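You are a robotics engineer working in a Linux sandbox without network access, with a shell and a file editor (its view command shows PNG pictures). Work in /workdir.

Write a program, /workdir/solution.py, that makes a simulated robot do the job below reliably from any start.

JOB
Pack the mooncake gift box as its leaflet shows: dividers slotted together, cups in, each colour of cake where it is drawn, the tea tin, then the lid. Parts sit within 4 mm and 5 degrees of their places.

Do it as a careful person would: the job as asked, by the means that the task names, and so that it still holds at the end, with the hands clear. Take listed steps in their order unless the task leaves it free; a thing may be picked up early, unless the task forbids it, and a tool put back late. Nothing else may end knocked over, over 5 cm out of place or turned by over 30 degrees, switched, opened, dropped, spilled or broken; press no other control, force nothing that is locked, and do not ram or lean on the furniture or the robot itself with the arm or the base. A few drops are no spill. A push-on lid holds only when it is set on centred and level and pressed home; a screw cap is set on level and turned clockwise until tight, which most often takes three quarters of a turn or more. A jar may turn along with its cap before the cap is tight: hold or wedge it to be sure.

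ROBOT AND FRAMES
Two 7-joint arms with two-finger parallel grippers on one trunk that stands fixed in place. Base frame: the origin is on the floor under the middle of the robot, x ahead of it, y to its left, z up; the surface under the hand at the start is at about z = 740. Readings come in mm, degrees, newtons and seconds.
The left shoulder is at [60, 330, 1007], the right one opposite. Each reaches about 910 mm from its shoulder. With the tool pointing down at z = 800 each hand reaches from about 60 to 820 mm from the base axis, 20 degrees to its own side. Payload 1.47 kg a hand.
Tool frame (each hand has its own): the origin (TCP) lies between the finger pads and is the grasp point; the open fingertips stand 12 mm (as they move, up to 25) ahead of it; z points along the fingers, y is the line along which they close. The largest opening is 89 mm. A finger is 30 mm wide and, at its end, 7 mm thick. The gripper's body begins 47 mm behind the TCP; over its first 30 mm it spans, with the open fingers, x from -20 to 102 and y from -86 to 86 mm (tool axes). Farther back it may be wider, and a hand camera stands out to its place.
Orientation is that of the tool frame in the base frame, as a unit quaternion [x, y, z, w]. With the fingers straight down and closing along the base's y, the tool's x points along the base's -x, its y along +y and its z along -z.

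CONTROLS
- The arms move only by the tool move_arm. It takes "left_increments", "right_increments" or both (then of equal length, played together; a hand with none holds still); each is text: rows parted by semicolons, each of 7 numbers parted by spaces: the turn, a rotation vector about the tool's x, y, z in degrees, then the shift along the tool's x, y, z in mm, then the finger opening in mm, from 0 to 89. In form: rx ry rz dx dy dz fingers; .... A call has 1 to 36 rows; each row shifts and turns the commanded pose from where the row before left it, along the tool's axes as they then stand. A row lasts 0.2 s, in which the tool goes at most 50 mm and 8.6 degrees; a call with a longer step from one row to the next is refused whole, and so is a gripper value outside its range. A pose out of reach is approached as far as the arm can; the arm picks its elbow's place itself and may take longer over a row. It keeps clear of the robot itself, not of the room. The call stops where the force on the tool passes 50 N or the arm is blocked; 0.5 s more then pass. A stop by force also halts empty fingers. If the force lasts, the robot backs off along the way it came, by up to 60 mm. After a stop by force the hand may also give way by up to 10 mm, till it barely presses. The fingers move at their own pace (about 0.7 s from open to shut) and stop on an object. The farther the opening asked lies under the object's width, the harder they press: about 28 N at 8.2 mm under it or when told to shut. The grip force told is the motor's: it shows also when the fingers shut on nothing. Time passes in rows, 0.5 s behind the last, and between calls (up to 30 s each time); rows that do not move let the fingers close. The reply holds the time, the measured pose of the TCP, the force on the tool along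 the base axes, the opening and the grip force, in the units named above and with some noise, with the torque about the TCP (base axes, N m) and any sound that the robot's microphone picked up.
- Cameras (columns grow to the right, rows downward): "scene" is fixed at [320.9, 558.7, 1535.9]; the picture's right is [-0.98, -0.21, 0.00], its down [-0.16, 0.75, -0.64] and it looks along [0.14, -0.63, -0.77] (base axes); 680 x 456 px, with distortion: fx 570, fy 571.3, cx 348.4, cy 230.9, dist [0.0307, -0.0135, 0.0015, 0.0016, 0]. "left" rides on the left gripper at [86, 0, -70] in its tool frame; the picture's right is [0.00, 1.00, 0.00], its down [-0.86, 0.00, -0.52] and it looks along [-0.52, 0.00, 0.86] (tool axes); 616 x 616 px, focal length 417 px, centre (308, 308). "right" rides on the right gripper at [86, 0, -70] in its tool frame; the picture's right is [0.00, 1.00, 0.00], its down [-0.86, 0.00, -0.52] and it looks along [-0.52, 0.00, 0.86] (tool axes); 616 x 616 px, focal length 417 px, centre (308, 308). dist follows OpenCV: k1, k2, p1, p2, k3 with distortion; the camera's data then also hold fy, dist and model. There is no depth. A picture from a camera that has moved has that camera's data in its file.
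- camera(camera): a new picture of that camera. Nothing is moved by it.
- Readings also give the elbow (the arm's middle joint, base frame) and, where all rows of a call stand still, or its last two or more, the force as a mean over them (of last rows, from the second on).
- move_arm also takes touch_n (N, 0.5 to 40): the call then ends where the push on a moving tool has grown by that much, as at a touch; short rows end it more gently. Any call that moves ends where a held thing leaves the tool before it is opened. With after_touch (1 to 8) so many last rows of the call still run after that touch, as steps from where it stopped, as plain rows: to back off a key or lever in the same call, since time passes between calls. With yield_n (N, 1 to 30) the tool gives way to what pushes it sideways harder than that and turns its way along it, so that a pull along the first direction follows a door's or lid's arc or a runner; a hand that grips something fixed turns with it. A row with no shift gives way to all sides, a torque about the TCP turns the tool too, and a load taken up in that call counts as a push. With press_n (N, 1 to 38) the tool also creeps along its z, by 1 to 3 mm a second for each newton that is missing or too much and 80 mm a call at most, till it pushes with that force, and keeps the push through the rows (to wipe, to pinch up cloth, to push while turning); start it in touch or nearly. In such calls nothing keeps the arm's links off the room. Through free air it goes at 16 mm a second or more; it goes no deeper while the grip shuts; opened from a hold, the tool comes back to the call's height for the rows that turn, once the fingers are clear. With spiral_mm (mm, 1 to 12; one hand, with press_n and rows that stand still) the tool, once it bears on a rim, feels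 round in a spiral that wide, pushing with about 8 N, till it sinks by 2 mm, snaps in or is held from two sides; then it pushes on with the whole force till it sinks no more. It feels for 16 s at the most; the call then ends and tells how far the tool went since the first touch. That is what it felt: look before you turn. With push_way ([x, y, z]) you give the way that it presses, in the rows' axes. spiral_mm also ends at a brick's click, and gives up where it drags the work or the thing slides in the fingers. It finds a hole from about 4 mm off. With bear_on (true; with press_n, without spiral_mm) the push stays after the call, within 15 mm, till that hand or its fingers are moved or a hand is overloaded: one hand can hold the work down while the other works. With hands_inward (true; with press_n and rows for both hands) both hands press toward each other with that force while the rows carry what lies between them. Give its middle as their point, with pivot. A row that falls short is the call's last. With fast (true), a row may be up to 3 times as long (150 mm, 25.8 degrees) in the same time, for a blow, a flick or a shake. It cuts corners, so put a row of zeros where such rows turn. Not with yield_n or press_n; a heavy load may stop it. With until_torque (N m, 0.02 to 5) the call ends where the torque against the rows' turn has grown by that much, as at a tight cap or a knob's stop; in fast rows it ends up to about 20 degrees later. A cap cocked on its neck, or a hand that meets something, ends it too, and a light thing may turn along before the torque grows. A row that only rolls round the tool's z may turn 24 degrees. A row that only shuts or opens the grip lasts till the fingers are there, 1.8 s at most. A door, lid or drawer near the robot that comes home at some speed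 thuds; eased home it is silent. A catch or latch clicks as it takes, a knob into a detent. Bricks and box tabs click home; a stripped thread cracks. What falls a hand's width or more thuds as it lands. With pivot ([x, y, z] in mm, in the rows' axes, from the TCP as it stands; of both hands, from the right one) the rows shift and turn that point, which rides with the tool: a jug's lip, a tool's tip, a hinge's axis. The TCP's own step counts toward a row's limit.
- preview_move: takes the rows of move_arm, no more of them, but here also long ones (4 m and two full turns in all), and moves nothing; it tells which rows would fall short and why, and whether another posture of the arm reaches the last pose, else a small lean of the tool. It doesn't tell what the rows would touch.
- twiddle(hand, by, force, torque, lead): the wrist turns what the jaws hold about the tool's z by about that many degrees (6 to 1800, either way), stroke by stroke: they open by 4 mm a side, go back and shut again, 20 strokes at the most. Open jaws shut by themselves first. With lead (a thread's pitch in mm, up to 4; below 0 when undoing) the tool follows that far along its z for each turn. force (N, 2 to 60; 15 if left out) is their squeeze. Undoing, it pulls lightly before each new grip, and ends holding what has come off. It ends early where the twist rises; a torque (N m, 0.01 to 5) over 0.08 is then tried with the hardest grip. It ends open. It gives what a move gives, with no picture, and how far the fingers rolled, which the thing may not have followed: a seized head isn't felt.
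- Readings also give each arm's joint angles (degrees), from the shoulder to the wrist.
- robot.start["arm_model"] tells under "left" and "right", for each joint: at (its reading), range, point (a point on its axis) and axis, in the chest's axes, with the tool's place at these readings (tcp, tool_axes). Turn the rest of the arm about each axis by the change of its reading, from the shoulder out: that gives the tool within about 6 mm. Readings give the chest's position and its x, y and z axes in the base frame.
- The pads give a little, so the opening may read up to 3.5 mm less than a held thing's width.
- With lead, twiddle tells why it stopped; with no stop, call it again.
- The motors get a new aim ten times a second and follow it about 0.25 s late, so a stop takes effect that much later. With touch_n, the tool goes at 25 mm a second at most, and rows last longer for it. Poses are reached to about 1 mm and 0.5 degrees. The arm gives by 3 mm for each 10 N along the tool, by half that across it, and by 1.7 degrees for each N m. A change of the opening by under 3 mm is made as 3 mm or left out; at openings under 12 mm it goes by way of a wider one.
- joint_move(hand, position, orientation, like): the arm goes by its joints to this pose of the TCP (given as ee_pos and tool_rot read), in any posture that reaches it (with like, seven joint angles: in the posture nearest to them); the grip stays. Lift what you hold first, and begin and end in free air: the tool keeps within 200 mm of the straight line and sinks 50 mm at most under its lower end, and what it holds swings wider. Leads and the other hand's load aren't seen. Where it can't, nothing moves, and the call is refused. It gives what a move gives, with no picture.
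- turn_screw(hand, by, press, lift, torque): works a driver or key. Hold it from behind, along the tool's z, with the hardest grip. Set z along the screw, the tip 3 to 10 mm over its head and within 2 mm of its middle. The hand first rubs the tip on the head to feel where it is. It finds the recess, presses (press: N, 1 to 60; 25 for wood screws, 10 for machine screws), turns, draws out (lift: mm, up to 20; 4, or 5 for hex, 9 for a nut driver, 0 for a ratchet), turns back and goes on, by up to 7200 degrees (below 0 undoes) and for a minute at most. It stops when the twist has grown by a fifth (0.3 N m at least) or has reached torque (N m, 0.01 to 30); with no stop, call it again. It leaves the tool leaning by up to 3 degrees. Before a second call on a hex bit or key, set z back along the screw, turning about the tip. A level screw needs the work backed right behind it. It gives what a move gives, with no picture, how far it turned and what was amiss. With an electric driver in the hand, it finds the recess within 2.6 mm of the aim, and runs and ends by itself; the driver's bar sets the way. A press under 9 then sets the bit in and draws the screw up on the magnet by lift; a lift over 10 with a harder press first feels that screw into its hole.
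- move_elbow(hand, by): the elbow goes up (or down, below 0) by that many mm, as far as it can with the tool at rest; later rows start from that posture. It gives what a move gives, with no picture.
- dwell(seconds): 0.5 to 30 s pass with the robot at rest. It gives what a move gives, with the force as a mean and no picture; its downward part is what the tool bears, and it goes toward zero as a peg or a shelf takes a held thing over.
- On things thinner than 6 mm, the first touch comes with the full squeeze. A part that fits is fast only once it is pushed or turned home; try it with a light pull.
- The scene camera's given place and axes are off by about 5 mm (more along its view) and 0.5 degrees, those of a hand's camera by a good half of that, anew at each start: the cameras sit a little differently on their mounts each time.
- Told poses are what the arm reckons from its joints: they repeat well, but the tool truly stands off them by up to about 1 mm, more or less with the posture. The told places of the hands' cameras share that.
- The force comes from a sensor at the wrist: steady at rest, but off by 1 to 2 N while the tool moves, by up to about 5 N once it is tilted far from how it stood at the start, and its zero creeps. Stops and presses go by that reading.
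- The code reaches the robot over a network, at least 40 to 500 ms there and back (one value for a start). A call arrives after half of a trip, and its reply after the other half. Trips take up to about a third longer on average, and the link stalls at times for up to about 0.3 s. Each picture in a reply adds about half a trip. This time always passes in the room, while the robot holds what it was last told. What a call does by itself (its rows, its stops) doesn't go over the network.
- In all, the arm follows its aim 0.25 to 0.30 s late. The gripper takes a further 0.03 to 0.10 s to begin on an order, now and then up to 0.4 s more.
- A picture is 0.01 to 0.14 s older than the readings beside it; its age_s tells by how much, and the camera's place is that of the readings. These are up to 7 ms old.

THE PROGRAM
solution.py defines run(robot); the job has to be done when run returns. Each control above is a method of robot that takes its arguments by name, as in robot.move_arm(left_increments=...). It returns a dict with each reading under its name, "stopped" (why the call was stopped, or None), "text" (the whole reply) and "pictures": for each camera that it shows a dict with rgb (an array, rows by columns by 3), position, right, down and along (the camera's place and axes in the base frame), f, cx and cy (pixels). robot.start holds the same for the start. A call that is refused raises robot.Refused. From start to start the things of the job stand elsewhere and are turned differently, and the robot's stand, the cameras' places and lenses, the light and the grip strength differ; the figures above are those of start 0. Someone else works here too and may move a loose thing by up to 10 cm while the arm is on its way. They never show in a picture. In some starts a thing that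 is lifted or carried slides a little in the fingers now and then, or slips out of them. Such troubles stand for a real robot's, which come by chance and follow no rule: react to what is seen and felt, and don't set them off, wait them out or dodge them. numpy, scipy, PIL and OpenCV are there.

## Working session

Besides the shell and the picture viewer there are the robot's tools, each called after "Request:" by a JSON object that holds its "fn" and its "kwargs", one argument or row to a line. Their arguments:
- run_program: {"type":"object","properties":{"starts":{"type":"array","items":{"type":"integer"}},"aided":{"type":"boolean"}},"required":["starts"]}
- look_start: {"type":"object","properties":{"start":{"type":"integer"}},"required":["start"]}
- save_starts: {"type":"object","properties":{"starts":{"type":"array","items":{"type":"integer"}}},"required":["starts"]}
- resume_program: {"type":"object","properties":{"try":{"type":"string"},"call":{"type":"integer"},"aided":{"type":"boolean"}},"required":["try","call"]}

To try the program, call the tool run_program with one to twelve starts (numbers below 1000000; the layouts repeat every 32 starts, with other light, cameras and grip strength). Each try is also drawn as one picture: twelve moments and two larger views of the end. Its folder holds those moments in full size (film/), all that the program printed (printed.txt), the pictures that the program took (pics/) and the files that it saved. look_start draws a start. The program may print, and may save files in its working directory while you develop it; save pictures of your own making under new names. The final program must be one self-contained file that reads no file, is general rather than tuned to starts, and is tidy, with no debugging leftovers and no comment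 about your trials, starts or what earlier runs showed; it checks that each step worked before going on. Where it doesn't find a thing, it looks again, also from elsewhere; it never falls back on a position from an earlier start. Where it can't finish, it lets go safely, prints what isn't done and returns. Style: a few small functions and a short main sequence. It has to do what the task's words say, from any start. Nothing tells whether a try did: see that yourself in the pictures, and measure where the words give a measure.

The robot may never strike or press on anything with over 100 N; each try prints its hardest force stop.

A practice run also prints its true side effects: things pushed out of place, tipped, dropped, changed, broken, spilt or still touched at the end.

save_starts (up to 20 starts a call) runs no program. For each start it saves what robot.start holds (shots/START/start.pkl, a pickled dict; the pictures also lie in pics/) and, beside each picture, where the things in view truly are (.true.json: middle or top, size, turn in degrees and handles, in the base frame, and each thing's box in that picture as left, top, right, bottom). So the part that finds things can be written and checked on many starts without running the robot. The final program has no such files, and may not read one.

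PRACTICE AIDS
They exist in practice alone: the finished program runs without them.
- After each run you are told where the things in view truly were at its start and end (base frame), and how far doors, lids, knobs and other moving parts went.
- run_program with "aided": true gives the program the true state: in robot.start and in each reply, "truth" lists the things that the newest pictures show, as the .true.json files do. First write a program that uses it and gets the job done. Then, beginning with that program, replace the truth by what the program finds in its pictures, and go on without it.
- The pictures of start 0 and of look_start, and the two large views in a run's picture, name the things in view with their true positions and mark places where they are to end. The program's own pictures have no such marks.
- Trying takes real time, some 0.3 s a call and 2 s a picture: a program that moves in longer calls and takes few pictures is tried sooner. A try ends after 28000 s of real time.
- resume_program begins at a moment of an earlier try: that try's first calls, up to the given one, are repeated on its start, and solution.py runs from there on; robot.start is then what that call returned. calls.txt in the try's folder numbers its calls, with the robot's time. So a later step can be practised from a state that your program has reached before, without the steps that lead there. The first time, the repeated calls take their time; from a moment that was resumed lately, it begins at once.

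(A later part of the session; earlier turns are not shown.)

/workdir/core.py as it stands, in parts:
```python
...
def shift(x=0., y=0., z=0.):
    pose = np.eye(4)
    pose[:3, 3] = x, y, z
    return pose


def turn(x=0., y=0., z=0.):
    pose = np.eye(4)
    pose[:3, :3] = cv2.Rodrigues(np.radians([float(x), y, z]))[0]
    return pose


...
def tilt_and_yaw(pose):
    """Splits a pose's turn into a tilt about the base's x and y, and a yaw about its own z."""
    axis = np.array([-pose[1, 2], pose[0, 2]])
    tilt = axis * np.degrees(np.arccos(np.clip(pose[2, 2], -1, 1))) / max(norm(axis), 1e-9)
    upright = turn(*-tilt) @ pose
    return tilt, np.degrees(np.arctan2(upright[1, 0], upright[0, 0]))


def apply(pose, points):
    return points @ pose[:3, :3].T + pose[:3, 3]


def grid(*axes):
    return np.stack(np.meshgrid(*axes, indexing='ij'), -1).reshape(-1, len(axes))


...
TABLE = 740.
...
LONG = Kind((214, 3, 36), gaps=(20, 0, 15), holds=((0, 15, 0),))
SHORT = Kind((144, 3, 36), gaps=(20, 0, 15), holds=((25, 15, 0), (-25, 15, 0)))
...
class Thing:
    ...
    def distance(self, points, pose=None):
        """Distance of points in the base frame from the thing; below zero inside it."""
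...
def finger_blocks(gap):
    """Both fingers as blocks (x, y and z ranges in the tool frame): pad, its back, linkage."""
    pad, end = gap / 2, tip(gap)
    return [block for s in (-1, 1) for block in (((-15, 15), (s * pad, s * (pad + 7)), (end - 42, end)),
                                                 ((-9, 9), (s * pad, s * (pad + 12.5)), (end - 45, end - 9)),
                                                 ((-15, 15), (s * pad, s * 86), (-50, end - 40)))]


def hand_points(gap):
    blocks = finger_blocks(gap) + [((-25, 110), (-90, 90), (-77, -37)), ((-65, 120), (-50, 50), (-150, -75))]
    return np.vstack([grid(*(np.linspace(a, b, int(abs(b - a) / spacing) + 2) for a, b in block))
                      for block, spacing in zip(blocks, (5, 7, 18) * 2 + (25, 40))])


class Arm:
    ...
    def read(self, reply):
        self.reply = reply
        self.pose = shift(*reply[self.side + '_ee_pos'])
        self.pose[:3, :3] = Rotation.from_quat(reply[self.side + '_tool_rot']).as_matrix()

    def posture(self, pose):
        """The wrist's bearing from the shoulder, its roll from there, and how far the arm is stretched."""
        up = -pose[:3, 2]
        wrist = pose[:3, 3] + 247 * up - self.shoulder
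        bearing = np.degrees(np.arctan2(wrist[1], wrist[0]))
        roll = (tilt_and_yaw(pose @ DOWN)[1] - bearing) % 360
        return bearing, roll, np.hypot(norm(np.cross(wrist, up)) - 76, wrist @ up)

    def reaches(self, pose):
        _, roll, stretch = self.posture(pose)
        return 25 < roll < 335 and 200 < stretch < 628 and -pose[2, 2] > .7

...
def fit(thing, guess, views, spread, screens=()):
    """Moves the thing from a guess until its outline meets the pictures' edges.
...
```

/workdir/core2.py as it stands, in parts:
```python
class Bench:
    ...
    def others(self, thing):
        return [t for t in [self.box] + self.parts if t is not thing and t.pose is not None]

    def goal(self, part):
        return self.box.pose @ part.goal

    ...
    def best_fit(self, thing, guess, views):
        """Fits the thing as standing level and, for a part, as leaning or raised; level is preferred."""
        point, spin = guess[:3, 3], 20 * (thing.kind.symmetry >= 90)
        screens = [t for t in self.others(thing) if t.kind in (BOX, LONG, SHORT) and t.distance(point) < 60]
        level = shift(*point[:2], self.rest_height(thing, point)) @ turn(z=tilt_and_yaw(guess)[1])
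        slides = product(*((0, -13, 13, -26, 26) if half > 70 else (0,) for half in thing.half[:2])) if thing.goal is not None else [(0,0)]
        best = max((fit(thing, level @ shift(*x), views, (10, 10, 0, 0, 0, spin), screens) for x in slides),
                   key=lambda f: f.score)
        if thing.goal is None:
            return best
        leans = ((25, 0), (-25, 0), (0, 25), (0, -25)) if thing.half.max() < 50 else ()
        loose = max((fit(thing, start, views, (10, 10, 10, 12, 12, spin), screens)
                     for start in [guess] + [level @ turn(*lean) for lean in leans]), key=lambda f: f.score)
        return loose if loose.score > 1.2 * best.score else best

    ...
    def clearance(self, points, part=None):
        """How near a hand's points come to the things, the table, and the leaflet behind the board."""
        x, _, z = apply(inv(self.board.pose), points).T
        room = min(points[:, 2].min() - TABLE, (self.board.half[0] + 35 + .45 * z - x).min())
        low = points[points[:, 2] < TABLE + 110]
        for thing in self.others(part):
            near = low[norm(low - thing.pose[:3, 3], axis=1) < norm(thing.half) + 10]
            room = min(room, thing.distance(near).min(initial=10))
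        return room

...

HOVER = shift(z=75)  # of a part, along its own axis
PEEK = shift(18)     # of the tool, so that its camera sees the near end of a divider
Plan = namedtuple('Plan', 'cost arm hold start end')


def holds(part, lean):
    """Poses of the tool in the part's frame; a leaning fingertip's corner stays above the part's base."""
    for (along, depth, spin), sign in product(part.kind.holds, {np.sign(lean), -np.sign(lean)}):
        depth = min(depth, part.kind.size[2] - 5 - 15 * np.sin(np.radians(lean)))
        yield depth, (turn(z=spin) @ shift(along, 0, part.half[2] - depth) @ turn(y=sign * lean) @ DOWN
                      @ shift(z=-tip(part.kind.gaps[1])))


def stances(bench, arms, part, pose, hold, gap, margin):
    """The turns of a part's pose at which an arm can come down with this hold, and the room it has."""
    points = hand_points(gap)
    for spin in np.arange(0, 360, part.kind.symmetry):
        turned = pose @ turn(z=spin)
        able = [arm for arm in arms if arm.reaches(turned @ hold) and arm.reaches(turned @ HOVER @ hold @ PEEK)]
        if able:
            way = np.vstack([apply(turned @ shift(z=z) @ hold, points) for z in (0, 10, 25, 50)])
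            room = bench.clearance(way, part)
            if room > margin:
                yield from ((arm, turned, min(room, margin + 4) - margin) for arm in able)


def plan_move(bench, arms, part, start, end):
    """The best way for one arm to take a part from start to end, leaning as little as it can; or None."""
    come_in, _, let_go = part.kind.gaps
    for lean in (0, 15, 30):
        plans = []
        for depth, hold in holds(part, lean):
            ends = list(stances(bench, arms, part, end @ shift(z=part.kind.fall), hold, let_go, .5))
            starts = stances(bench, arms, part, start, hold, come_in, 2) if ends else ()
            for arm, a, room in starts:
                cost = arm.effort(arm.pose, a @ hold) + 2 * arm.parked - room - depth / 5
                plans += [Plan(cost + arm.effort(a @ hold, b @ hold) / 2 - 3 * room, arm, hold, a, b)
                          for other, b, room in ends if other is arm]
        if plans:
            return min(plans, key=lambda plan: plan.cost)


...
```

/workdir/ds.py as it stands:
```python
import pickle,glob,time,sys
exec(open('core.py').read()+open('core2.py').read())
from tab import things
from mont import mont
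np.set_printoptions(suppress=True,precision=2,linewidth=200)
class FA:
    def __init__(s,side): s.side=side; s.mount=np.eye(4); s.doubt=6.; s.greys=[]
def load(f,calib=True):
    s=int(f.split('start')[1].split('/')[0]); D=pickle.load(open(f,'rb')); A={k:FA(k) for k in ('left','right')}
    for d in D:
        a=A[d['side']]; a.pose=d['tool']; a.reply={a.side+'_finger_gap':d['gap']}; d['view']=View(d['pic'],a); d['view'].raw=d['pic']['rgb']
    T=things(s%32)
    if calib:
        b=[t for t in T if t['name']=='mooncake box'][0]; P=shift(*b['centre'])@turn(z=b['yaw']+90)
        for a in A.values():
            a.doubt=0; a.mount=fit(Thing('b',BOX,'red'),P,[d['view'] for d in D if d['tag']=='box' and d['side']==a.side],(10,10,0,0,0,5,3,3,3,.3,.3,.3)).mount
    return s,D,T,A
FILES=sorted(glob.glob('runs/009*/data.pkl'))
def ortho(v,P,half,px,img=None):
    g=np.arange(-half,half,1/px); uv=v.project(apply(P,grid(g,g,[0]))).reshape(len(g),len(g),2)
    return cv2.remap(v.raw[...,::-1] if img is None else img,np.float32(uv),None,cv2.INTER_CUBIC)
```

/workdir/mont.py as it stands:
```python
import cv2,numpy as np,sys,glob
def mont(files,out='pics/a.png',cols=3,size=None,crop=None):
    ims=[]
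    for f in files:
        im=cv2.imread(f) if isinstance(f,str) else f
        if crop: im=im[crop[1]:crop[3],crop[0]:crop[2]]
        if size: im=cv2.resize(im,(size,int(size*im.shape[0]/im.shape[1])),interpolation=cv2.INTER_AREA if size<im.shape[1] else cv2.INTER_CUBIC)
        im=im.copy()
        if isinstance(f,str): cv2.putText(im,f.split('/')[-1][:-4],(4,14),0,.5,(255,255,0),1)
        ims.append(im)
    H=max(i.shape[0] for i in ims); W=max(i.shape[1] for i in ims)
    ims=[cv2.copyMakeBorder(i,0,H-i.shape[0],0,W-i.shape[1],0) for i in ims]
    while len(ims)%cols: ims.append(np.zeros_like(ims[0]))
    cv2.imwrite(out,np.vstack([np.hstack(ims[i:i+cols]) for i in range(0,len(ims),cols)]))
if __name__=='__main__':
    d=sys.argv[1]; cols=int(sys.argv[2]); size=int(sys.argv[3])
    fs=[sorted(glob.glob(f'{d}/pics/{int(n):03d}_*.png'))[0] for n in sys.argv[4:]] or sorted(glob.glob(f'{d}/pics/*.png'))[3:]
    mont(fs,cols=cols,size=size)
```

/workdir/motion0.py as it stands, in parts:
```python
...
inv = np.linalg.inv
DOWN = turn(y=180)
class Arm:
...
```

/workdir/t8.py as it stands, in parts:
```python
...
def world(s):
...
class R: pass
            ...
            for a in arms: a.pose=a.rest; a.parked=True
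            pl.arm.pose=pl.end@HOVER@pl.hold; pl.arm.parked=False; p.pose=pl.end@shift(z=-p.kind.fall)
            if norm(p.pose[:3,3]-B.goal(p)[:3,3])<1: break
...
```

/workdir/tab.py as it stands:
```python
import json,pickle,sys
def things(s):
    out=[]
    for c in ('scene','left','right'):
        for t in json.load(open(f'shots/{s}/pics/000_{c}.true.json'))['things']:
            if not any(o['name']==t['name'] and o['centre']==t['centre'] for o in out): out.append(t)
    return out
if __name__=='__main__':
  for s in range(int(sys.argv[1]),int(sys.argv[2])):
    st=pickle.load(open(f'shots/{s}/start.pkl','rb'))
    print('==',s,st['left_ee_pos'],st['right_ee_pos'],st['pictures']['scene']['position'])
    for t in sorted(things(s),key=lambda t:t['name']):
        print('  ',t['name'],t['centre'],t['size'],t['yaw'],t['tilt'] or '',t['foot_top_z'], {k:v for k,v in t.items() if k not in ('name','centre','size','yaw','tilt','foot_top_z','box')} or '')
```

```bash
cd /workdir && cat solution.py && cat t5.py && ls runs shots/0 shots/0/pics
```

```text
import numpy as np, cv2, pickle
from scipy.spatial.transform import Rotation
np.set_printoptions(suppress=True,precision=2,linewidth=200)

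def shift(x=0., y=0., z=0.):
    T = np.eye(4); T[:3, 3] = x, y, z
    return T
def turn(x=0., y=0., z=0.):
    T = np.eye(4); T[:3, :3] = cv2.Rodrigues(np.radians([float(x), y, z]))[0]
    return T
def angles(T):
    return Rotation.from_matrix(T[:3, :3]).as_rotvec(degrees=True)
inv = np.linalg.inv
DOWN = turn(y=180)

class Arm:
    def __init__(self, robot, side):
        self.robot, self.side = robot, side
        self.shoulder = np.add(robot.start['chest position'], robot.start['arm_model'][side]['point'][0])
        self.gap = 89
        self.read(robot.start); self.aim = self.pose
    def read(self, reply):
        self.reply = reply
        self.pose = shift(*reply[self.side + '_ee_pos'])
        self.pose[:3, :3] = Rotation.from_quat(reply[self.side + '_tool_rot']).as_matrix()
    def split(self, T):
        up = -T[:3, 2]
        axis = np.array([-up[1], up[0], 0])
        tilt = axis * np.degrees(np.arccos(np.clip(up[2], -1, 1))) / max(np.linalg.norm(axis), 1e-9)
        wrist = T[:3, 3] + 247 * up - self.shoulder
        bearing = np.degrees(np.arctan2(wrist[1], wrist[0]))
        roll = (angles(turn(*-tilt) @ T @ DOWN)[2] - bearing) % 360
        flat = wrist - (wrist @ up) * up
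        stretch = np.hypot(np.linalg.norm(flat) - 76, wrist @ up)
        return np.array([*T[:3, 3], *tilt[:2], roll + bearing]), roll, stretch
    def move(self, *poses, gap=None, step=45, **options):
        self.gap = self.gap if gap is None else gap
        rows, last = [], self.aim
        for T in poses:
            a, b = self.split(last)[0], self.split(T)[0]
            n = int(max(np.linalg.norm((b - a)[:3]) / step, np.linalg.norm((b - a)[3:]) / 8)) + 1
            for q in np.linspace(a, b, n + 1)[1:]:
                T = shift(*q[:3]) @ turn(*q[3:5]) @ turn(z=q[5]) @ DOWN
                d, last = inv(last) @ T, T
                rows.append(' '.join('%.3f' % v for v in (*angles(d), *d[:3, 3], self.gap)))
        for i in range(0, len(rows), 36):
            self.read(self.robot.move_arm(**{self.side + '_increments': ';'.join(rows[i:i + 36])}, **options))
            if self.reply['stopped']: break
        miss = inv(last) @ self.pose
        ok = not self.reply['stopped'] and np.linalg.norm(miss[:3, 3]) < 3
        self.aim = last @ shift(*0.3 * miss[:3, 3]) @ turn(*0.3 * angles(miss)) if ok else self.pose
        print(self.side, self.reply['t'], self.split(last)[0].round(), np.round(self.split(last)[1:]), miss[:3,3], self.reply[self.side+'_joint angles'], self.reply['stopped'] or '', '' if ok else self.reply['text'][-400:])
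        return ok
    def home(self):
        s = 1 if self.side == 'left' else -1
        T = shift(400, 400 * s, 1080) @ turn(z=-90 * s) @ DOWN
        self.read(self.robot.joint_move(hand=self.side, position=list(T[:3, 3]), orientation=list(Rotation.from_matrix(T[:3, :3]).as_quat()), like=[0, -10, 0, 110, 0, 80, 90]))
        self.aim = self.pose; self.rest=T
        print(self.side,'home',self.reply['t'],self.reply[self.side+'_joint angles'],self.pose[:3,3])
DATA=[]
def look(a,tag):
    r=a.robot.camera(camera=a.side); DATA.append(dict(tag=tag,side=a.side,pic=r['pictures'][a.side],tool=a.pose,gap=a.gap,truth=r['truth'])); return r['truth']
def best(arms,c,L):
    out=[]
    for a in arms:
        for yaw in range(0,360,30):
            for lean in (0,15,30,-15,-30):
                T=shift(*c)@turn(z=yaw)@turn(y=lean)@DOWN@shift(*-np.array(L))
                q,roll,st=a.split(T)
                if 25<roll<335 and st<630: out.append((abs(lean)*10+abs(q[5]-a.split(a.aim)[0][5])+(300 if a.side=='left' else 0),len(out),a,T))
    return min(out)[2:]
def run(robot):
    L,R=Arm(robot,'left'),Arm(robot,'right')
    for a in (L,R): a.home()
    things=[]
    for a,s,ys in ((L,1,(430,200)),(R,-1,(250,480))):
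        for y in ys:
            a.move(shift(580,s*y,1090)@turn(z=-90*s)@DOWN); things+=look(a,'survey')
        a.move(a.rest)
    things=list({(t['name'],*t['centre']):t for t in things}.values())
    b=[t for t in things if t['name']=='mooncake box'][0]; B=shift(*b['centre'][:2],800)@turn(z=b['yaw']+90)
    print([t for t in things if 'leaflet' in t['name'] or 'board' in t['name']],b)
    for a,yaws in ((L,(270,180,90)),(R,(90,180,270))):
        for yaw in yaws:
            a.move(B@turn(z=yaw)@shift(0,0,0)@turn(y=0)@DOWN@shift(30,0,-170)); look(a,'box')
        if a is L:
            for t in things:
                if 'lid' in t['name'] or 'long' in t['name']:
                    a.move(shift(*t['centre'])@turn(z=t['yaw']+180)@DOWN@shift(30,0,-190)); look(a,t['name'])
            a.move(a.rest)
    last=R
    for t in sorted(things,key=lambda t:t['centre'][1]):
        if t['name'] in ('cake cup','mooncake','tea tin'):
            a,T=best((L,R),t['centre'],(48,0,120))
            if a is not last: last.move(last.rest); last=a
            a.move(T); look(a,(t['name'],t['centre'],0))
            a,T=best((a,),t['centre'],(0,0,75)); a.move(T); look(a,(t['name'],t['centre'],1))
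    pickle.dump(DATA,open('data.pkl','wb'))
import pickle,glob,time,sys
exec(open('core.py').read()+open('core2.py').read())
from tab import things
np.set_printoptions(suppress=True,precision=2,linewidth=200)
class FA:
    def __init__(s,side): s.side=side; s.mount=np.eye(4); s.doubt=6.; s.greys=[]
def load(f):
    s=int(f.split('start')[1].split('/')[0]); D=pickle.load(open(f,'rb')); A={k:FA(k) for k in ('left','right')}
    for d in D:
        a=A[d['side']]; a.pose=d['tool']; a.reply={a.side+'_finger_gap':d['gap']}; d['view']=View(d['pic'],a)
    return s,D,things(s%32),A
of=Bench.best_fit
def bf(self,thing,guess,views):
    r=of(self,thing,guess,views); LOG.append((round(r.score,2),)); return r
Bench.best_fit=bf
for f in sorted(glob.glob('runs/009*/data.pkl')):
    s,D,T,A=load(f); B=Bench(); V=[d['view'] for d in D[:4]]
    def srch(th):
        global LOG; LOG=[]; t0=time.time()
        ok=B.search(th,V)
        if not ok: print(s,th.name,'NOT FOUND',LOG); return
        t=min(T,key=lambda t:norm(np.array(t['centre'])-th.pose[:3,3])); tl,yw=tilt_and_yaw(th.pose)
        if norm(th.pose[:2,3]-t['centre'][:2])>3 or abs(norm(tl)-t['tilt'])>6 or max(LOG)[0]<.6: print(s,th.name,'|',t['name'],th.pose[:3,3]-t['centre'],'tilt',norm(tl).round(),t['tilt'],'yaw',round((yw-t['yaw']+45)%90-45,1),np.ravel(LOG),round(time.time()-t0,1))
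    srch(B.board); srch(B.box)
    print('board rel',(inv(B.box.pose)@B.board.pose)[:3,3])
    for a in A.values():
        a.doubt=0; r=fit(B.box,B.box.pose,[d['view'] for d in D if d['tag']=='box' and d['side']==a.side],(10,10,0,0,0,5,3,3,3,.3,.3,.3))
        a.mount=r.mount; B.box.pose=r.pose; print(r.score,r.mount[:3,3])
    for th in B.parts[-1:]+B.parts[:-1]: srch(th)
    for th in B.parts:
        if th.pose is None: continue
        t=min(T,key=lambda t:norm(np.array(t['centre'])-th.pose[:3,3]))
        W=[d['view'] for d in D if d['tag']==t['name'] or d['tag'][1]==t['centre']]
        if not W: continue
        LOG=[]; t0=time.time()
        try: B.track(th,W)
        except Trouble as e: print(e)
        tl,yw=tilt_and_yaw(th.pose)
        print('  T',s,th.name,'|',t['name'],th.pose[:3,3]-t['centre'],'tilt',norm(tl).round(),t['tilt'],'yaw',round((yw-t['yaw']+45)%90-45,1),np.ravel(LOG),round(time.time()-t0,1))

runs:
002_start1
004_start0
005_start0
006_start0
007_start0
008_start0
009_start11
009_start13
009_start23
009_start4
009_start5
009_start6

shots/0:
pics
start.pkl

shots/0/pics:
000_left.json
000_left.png
000_left.true.json
000_right.json
000_right.png
000_right.true.json
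000_scene.json
000_scene.png
000_scene.true.json
```

View /workdir/start0/pics/000_scene.png

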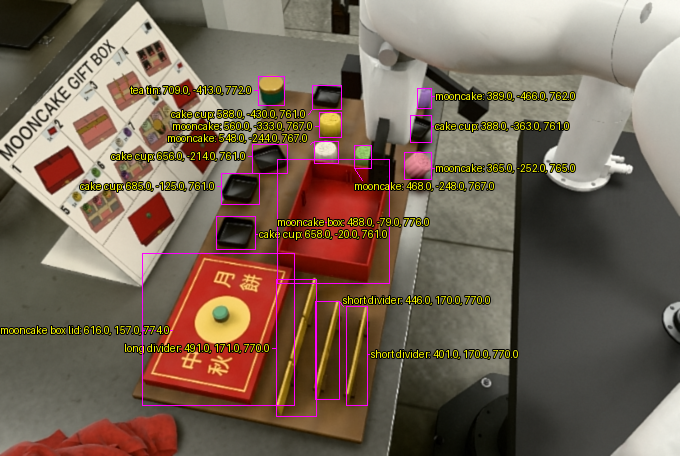

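```bash
cd /workdir && python3 tab.py 0 1 && python3 tab.py 12 13 && python3 tab.py 4 5 && cat runs/008_start0/calls.txt | cut -c1-220 | head -70
```

```text
== 0 [389.8, 35.3, 1056.8] [528.5, -359.9, 1004.1] [ 320.9  558.7 1535.9]
   cake cup [658.0, -20.0, 761.0] [57.0, 57.0, 18.0] -88.0  [752.0, 770.0] 
   cake cup [685.0, -125.0, 761.0] [57.0, 57.0, 18.0] 90.0  [752.0, 770.0] 
   cake cup [656.0, -214.0, 761.0] [57.0, 57.0, 18.0] 37.0  [752.0, 770.0] 
   cake cup [388.0, -363.0, 761.0] [57.0, 57.0, 18.0] 70.0  [752.0, 770.0] 
   cake cup [588.0, -430.0, 761.0] [57.0, 57.0, 18.0] 180.0  [752.0, 770.0] 
   long divider [491.0, 171.0, 770.0] [214.0, 3.0, 36.0] -90.0  [752.0, 788.0] 
   mooncake [468.0, -248.0, 767.0] [46.0, 46.0, 31.0] 80.0  [752.0, 783.0] 
   mooncake [365.0, -252.0, 765.0] [46.0, 46.0, 31.0] -161.0 34 [736.0, 793.0] 
   mooncake [560.0, -333.0, 767.0] [46.0, 46.0, 31.0] -158.0  [752.0, 783.0] 
   mooncake [389.0, -466.0, 762.0] [46.0, 46.0, 31.0] 56.0 21 [736.0, 788.0] 
   mooncake [548.0, -244.0, 767.0] [46.0, 46.0, 31.0] -33.0  [752.0, 783.0] 
   mooncake box [488.0, -79.0, 776.0] [222.0, 152.0, 48.0] -90.0  [752.0, 800.0] 
   mooncake box lid [616.0, 157.0, 774.0] [231.0, 161.0, 44.0] -90.0  [752.0, 796.0] 
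   short divider [401.0, 170.0, 770.0] [144.0, 3.0, 36.0] -90.0  [752.0, 788.0] 
   short divider [446.0, 170.0, 770.0] [144.0, 3.0, 36.0] -90.0  [752.0, 788.0] 
   tea tin [709.0, -413.0, 772.0] [54.0, 54.0, 41.0] 94.0  [752.0, 793.0] 
== 12 [370.7, 126.0, 1096.1] [405.7, -222.2, 1073.7] [ 313.5 -824.2 1389.2]
   cake cup [681.0, 18.0, 761.0] [57.0, 57.0, 18.0] 57.0  [752.0, 770.0] 
   cake cup [694.0, -93.0, 761.0] [57.0, 57.0, 18.0] -87.0  [752.0, 770.0] 
   cake cup [699.0, -183.0, 761.0] [57.0, 57.0, 18.0] -87.0  [752.0, 770.0] 
   cake cup [671.0, -266.0, 761.0] [57.0, 57.0, 18.0] -2.0  [752.0, 770.0] 
   cake cup [778.0, -361.0, 761.0] [57.0, 57.0, 18.0] 55.0  [752.0, 770.0] 
   long divider [535.0, 194.0, 770.0] [214.0, 3.0, 36.0] -87.0  [752.0, 788.0] 
   mooncake [616.0, -407.0, 767.0] [46.0, 46.0, 31.0] 129.0  [752.0, 783.0] 
   mooncake [508.0, -217.0, 767.0] [46.0, 46.0, 31.0] 11.0  [752.0, 783.0] 
   mooncake [579.0, -299.0, 767.0] [46.0, 46.0, 31.0] -47.0  [752.0, 783.0] 
   mooncake [454.0, -418.0, 767.0] [46.0, 46.0, 31.0] 65.0  [752.0, 783.0] 
   mooncake [575.0, -219.0, 767.0] [46.0, 46.0, 31.0] -7.0  [752.0, 783.0] 
   mooncake box [542.0, -56.0, 776.0] [222.0, 152.0, 48.0] -87.0  [752.0, 800.0] 
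   mooncake box lid [661.0, 185.0, 774.0] [231.0, 161.0, 44.0] -87.0  [752.0, 796.0] 
   short divider [445.0, 190.0, 770.0] [144.0, 3.0, 36.0] -87.0  [752.0, 788.0] 
   short divider [490.0, 192.0, 770.0] [144.0, 3.0, 36.0] -87.0  [752.0, 788.0] 
   tea tin [494.0, -303.0, 772.0] [54.0, 54.0, 41.0] -87.0  [752.0, 793.0] 
== 4 [447.4, 119.2, 1053.6] [401.1, -231.4, 1102.9] [ 349.1 -561.1 1671.4]
   cake cup [716.0, 64.0, 761.0] [57.0, 57.0, 18.0] 110.0  [752.0, 770.0] 
   cake cup [766.0, -24.0, 761.0] [57.0, 57.0, 18.0] 97.0  [752.0, 770.0] 
   cake cup [762.0, -104.0, 761.0] [57.0, 57.0, 18.0] -65.0  [752.0, 770.0] 
   cake cup [756.0, -207.0, 761.0] [57.0, 57.0, 18.0] -86.0  [752.0, 770.0] 
   cake cup [836.0, -296.0, 761.0] [57.0, 57.0, 18.0] 133.0  [752.0, 770.0] 
   long divider [582.0, 258.0, 770.0] [214.0, 3.0, 36.0] -86.0  [752.0, 788.0] 
   mooncake [580.0, -353.0, 767.0] [46.0, 46.0, 31.0] 108.0  [752.0, 783.0] 
   mooncake [465.0, -37.0, 762.0] [46.0, 46.0, 31.0] -10.0 22 [738.0, 787.0] 
   mooncake [556.0, -183.0, 767.0] [46.0, 46.0, 31.0] 169.0  [752.0, 783.0] 
   mooncake [759.0, -331.0, 767.0] [46.0, 46.0, 31.0] -92.0  [752.0, 783.0] 
   mooncake [679.0, -323.0, 767.0] [46.0, 46.0, 31.0] 143.0  [752.0, 783.0] 
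   mooncake box [592.0, 8.0, 776.0] [222.0, 152.0, 48.0] -86.0  [752.0, 800.0] 
   mooncake box lid [708.0, 251.0, 774.0] [231.0, 161.0, 44.0] -86.0  [752.0, 796.0] 
   short divider [492.0, 252.0, 770.0] [144.0, 3.0, 36.0] -86.0  [752.0, 788.0] 
   short divider [537.0, 255.0, 770.0] [144.0, 3.0, 36.0] -86.0  [752.0, 788.0] 
   tea tin [479.0, -326.0, 767.0] [54.0, 54.0, 41.0] 180.0 18 [739.0, 796.0] 
1 3.2 s move_arm
2 6.6 s move_arm
3 8.6 s move_arm
4 10.7 s move_arm
5 12.3 s move_arm
6 12.7 s camera
7 14.4 s move_arm
8 16.4 s move_arm
9 18.6 s move_arm
10 20.2 s move_arm
11 20.6 s camera
12 22.3 s move_arm
13 24.4 s move_arm
14 26.6 s move_arm
15 28.1 s move_arm
16 28.6 s camera
17 30.6 s move_arm
18 32.7 s move_arm
19 34.8 s move_arm
20 36.4 s move_arm
21 36.8 s camera
22 38.6 s move_arm
23 40.8 s move_arm
24 42.1 s move_arm
25 45.0 s move_arm
26 47.9 s move_arm
27 50.3 s move_arm
28 51.8 s move_arm
29 52.2 s camera
30 54.0 s move_arm
31 56.3 s move_arm
32 58.5 s move_arm
33 60.0 s move_arm
34 60.5 s camera
35 62.2 s move_arm
36 64.3 s move_arm
37 66.5 s move_arm
38 68.0 s move_arm
39 68.4 s camera
40 70.1 s move_arm
41 72.2 s move_arm
42 74.6 s move_arm
43 76.3 s move_arm
44 76.7 s camera
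45 78.4 s move_arm
46 80.5 s move_arm
47 82.7 s move_arm
48 84.2 s move_arm
49 84.6 s camera
50 86.4 s move_arm
51 88.7 s move_arm
52 90.0 s move_arm
53 92.9 s move_arm
54 94.9 s move_arm
55 97.0 s move_arm
56 98.7 s move_arm
57 99.1 s camera
58 100.8 s move_arm
59 102.8 s move_arm
60 104.1 s move_arm
61 107.9 s move_arm
62 109.8 s move_arm
63 112.0 s move_arm
64 113.5 s move_arm
65 113.9 s camera
66 116.2 s move_arm
67 118.1 s move_arm
68 120.3 s move_arm
69 121.8 s move_arm
70 122.2 s camera
```

```bash
cd /workdir && cp core.py core_v1.py && cp core2.py core2_v1.py && python3 - <<'E'
s=open('core.py').read()
s=s.replace("""    blocks = finger_blocks(gap) + [((-25, 110), (-90, 90), (-77, -37)), ((-65, 120), (-50, 50), (-150, -75))]
    return np.vstack([grid(*(np.linspace(a, b, int(abs(b - a) / spacing) + 2) for a, b in block))
                      for block, spacing in zip(blocks, (5, 7, 18) * 2 + (25, 40))])""",
"""    body = [((-25, 25), (-90, 90), (-77, -37)), ((-25, 108), (-38, 38), (-105, -40)), ((-65, 50), (-50, 50), (-230, -75))]
    return np.vstack([grid(*(np.linspace(a, b, int(abs(b - a) / spacing) + 2) for a, b in block))
                      for block, spacing in zip(finger_blocks(gap) + body, (5, 7, 18) * 2 + (25, 25, 40))])""")
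s=s.replace("return 25 < roll < 335 and 200 < stretch < 628 and -pose[2, 2] > .7","return 20 < roll < 340 and 200 < stretch < 632 and -pose[2, 2] > .7")
open('core.py','w').write(s)
s=open('core2.py').read()
s=s.replace("""        slides = product(*((0, -13, 13, -26, 26) if half > 70 else (0,) for half in thing.half[:2])) if thing.goal is not None else [(0,0)]
        best = max((fit(thing, level @ shift(*x), views, (10, 10, 0, 0, 0, spin), screens) for x in slides),
                   key=lambda f: f.score)
""","""        slides = (0, -13, 13, -26, 26) if thing.kind in (LONG, SHORT) else (0,)
        best = max((fit(thing, level @ shift(x), views, (10, 10, 0, 0, 0, spin), screens) for x in slides),
                   key=lambda f: f.score)
""")
s=s.replace("""        x, _, z = apply(inv(self.board.pose), points).T
        room = min(points[:, 2].min() - TABLE, (self.board.half[0] + 35 + .45 * z - x).min())
""","""        x, y, z = apply(inv(self.box.pose), points).T
        room = min(points[:, 2].min() - TABLE, np.maximum(240 + .7 * (z + 36) - x, -310 - y).min())
""")
s=s.replace("""HOVER = shift(z=75)  # of a part, along its own axis
PEEK = shift(18)     # of the tool, so that its camera sees the near end of a divider
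Plan = namedtuple('Plan', 'cost arm hold start end')
""","""Plan = namedtuple('Plan', 'cost arm hold start end')


def way_up(pose):
    \"\"\"A part's poses as it is lifted: along its own axis, then straight up.\"\"\"
    return pose @ shift(z=22), shift(z=55) @ pose @ shift(z=22)
""")
s=s.replace("""        able = [arm for arm in arms if arm.reaches(turned @ hold) and arm.reaches(turned @ HOVER @ hold @ PEEK)]
        if able:
            way = np.vstack([apply(turned @ shift(z=z) @ hold, points) for z in (0, 10, 25, 50)])
            room = bench.clearance(way, part)
""","""        way = [stop @ hold for stop in (turned, turned @ shift(z=10), *way_up(turned))]
        able = [arm for arm in arms if all(map(arm.reaches, way))]
        if able:
            room = bench.clearance(np.vstack([apply(stop, points) for stop in way]), part)
""")
s=s.replace("for lean in (0, 15, 30):\n        plans","for lean in (0, 7, 15, 22, 30, 38, 45):\n        plans")
open('core2.py','w').write(s)
s=open('t8.py').read()
s=s.replace("pl.end@HOVER@pl.hold","way_up(pl.end)[1]@pl.hold")
open('t8.py','w').write(s)
E
(python3 t8.py 0 16 > o1.txt &  python3 t8.py 16 32 > o2.txt; wait); cat o1.txt o2.txt
```

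```text
0 L L L | R R R R7 R | R L R R R | R L 1
1 L L L | R7 R R L R7 | R R R R R7 | R L 1
2 L L L | R R7 R R R | R7 R R R R7 | R L 1
3 L L L | R R R R30 R | R R L15>R R R | R L 2
4 L L L | R30 R7 R22 R15 L7 | R R7 R7 R R | R L 1
5 L L L | FAIL[ 224. -352.  -15.][ 803. -311.  761.]18.0 L R R7 R7 | R R R R R | R L 1
6 L L L | R R38>R R R15 R | R L R R R | R L 1
7 L L L | R R R R L | R R R L FAIL[ 233. -267.  -12.][ 777. -242.  764.]30.0 | R L 8
8 L L L | R7 L7 R7 R7 R | R R R7 R R | R L 1
9 L L L | R R30>R L L R | R R R R R | R L 1
10 L L L | R30 R L R R | R R R L L | L L 1
11 R7 R R | R15 R7 R7 R R | R R R R7 R | R L15 1
12 L L L | R R15 R L R | R R R R R | R L 1
13 L L L | R7 R R L R7 | R R R R R | R L 1
14 L L L | R R R7 L R30 | R R R R R | R L 1
15 L L L | R R R R R | L R R R R | L L 1
16 L L L | R R R R R | R R R R R | R L 1
17 L L L | R L L R R | R R R R R | R L 1
18 L L L | L L R R R | R R R R R | L L 1
19 L L L | R15 L R7 L R7 | R R R7 R R | R L 1
20 L L L | L R R R7 R | R R R R R | R L 1
21 L L L | R R R R R | R R R R L | R L 1
22 L L L | L R30 L R R | R R R R R | R L 1
23 L L L | R R R R15 R7 | R R R R L | R L 1
24 L L L | R15 R7 R R R | R R R R R | R L 1
25 L L L | L R R R R | R R R R R | R L 1
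26 L L L | R R R R R | R R R R R | R L 1
27 L L L | R L15 R7 R R | R R R R R | R L 1
28 L L L | R R7 R R R7 | R R R R R | L L7 1
29 L L L | L R38>L L L R | R R R R R | R L 1
30 L L L | R R7 R R15 R | R R R R R | R L 1
31 L L L | L L L R R | R R38>L R R R | R L 2
```

```bash
cd /workdir && cat > t9.py <<'E'
from t8 import *
for s,c in ((5,(803,-311)),(7,(777,-242))):
    r=R(); r.start=pickle.load(open(f'shots/{s}/start.pkl','rb')); arms=[Arm(r,'left'),Arm(r,'right')]
    B=world(s); p=min(B.parts,key=lambda p:norm(p.pose[:2,3]-c))
    print(s,p.name,apply(inv(B.box.pose),p.pose[:3,3]).round(),tilt_and_yaw(p.pose),'goal',B.goal(p)[:3,3],arms[1].shoulder)
    for lean in (0,15,22,30,38,45,52):
        out=[]
        for depth,hold in holds(p,lean):
            for spin in np.arange(0,360,p.kind.symmetry):
                t=p.pose@turn(z=spin)
                a=arms[1]
                way=[stop @ hold for stop in (t, t @ shift(z=10), *way_up(t))]
                ps=np.array([a.posture(w) for w in way])
                pts=np.vstack([apply(w,hand_points(p.kind.gaps[0])) for w in way])
                x,y,z=apply(inv(B.box.pose),pts).T
                out.append((round(ps[:,2].max()),round(ps[0,1]),round(np.maximum(240 + .7 * (z + 36) - x, -310 - y).min()),round(min(o.distance(pts).min() for o in B.others(p))),round(pts[:,2].min()-740),round(norm(tilt_and_yaw(t@hold@DOWN)[0]))))
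        print('   ',lean,sorted(out)[:6])
E
python3 t9.py
```

```text
5 cup for the yellow cake [ 224. -352.  -15.] (array([-1.57, 17.93]), np.float64(-138.0)) goal [592.47 -49.48 765.  ] [  60.  -330.2 1006.9]
    0 [(768, 40, 16, 46, 11, 18), (768, 130, -22, 52, 11, 18), (768, 220, -35, 46, 11, 18), (768, 310, -22, 52, 11, 18)]
    15 [(713, 42, 26, 43, 17, 11), (713, 222, -11, 43, 17, 11), (722, 128, -20, 52, 15, 15), (722, 308, -20, 46, 15, 15), (815, 132, -19, 54, 10, 29), (815, 312, -19, 54, 10, 29)]
    22 [(688, 43, 26, 42, 17, 13), (688, 223, -4, 42, 17, 13), (700, 127, -22, 52, 15, 18), (700, 307, -22, 34, 15, 18), (835, 132, -13, 55, 8, 36), (835, 312, -13, 55, 10, 36)]
    30 [(660, 44, 28, 36, 17, 19), (660, 224, 13, 41, 17, 19), (676, 126, -23, 50, 15, 24), (676, 306, -23, 21, 15, 24), (856, 133, -5, 57, -7, 43), (856, 313, -5, 57, 10, 43)]
    38 [(633, 45, 30, 27, 16, 26), (633, 225, 30, 39, 16, 26), (653, 125, -20, 47, 15, 30), (653, 305, -20, 8, 15, 30), (875, 133, 0, 60, -22, 51), (875, 313, 0, 60, 11, 51)]
    45 [(611, 46, 32, 23, 16, 32), (611, 226, 32, 36, 16, 32), (635, 124, -22, 42, 15, 36), (635, 304, -22, 2, 11, 36), (890, 133, 4, 62, -34, 57), (890, 313, 4, 62, 11, 57)]
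    52 [(591, 47, 34, 21, 7, 39), (591, 227, 34, 33, 16, 39), (617, 123, -19, 32, 14, 43), (617, 303, -19, 1, -3, 43), (904, 133, 7, 64, -46, 64), (904, 313, 7, 64, 3, 64)]
7 purple cake [ 233. -267.  -12.] (array([-2.61, 29.89]), np.float64(-14.999999999999998)) goal [478.53  73.48 773.5 ] [  60.  -330.1 1007. ]
    0 [(807, 1, -44, 25, 16, 30), (807, 23, -46, 34, 9, 30), (807, 46, -57, 46, 5, 30), (807, 68, -50, 48, 4, 30), (807, 91, -72, 36, 5, 30), (807, 113, -73, 25, 4, 30)]
    15 [(736, 1, -11, 23, 20, 15), (736, 181, -72, 23, 20, 15), (740, 1, -10, 25, 25, 15), (740, 181, -71, 25, 25, 15), (741, 158, -56, 23, 14, 17), (741, 338, -28, 23, 14, 17)]
    22 [(702, 1, 6, 23, 22, 8), (702, 181, -58, 23, 22, 8), (705, 1, 6, 25, 26, 8), (705, 181, -57, 25, 26, 8), (709, 157, -55, 22, 16, 12), (709, 337, -12, 22, 16, 12)]
    30 [(663, 1, 9, 22, 24, 1), (663, 181, -40, 22, 24, 1), (666, 1, 10, 24, 29, 1), (666, 181, -39, 24, 29, 1), (673, 157, -51, 22, 18, 10), (673, 337, -4, 22, 18, 10)]
    38 [(626, 1, 12, 22, 24, 8), (626, 181, -21, 22, 24, 8), (628, 1, 12, 24, 26, 8), (628, 181, -20, 24, 26, 8), (638, 157, -32, 22, 17, 14), (638, 337, -1, 22, 17, 14)]
    45 [(594, 1, 14, 21, 23, 15), (594, 181, -3, 21, 23, 15), (596, 1, 14, 22, 25, 15), (596, 181, -3, 22, 25, 15), (609, 156, -15, 22, 17, 19), (609, 336, 1, 17, 17, 19)]
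    52 [(565, 0, 16, 14, 22, 22), (565, 0, 16, 15, 23, 22), (565, 180, 15, 20, 22, 22), (565, 180, 15, 21, 23, 22), (581, 156, 3, 21, 16, 25), (581, 156, 3, 22, 17, 25)]
```

```bash
cd /workdir && python3 -c "
from mont import mont
mont(['shots/5/pics/000_scene.png','shots/7/pics/000_scene.png'],cols=2,size=900)"
```

```text
(no output)
```

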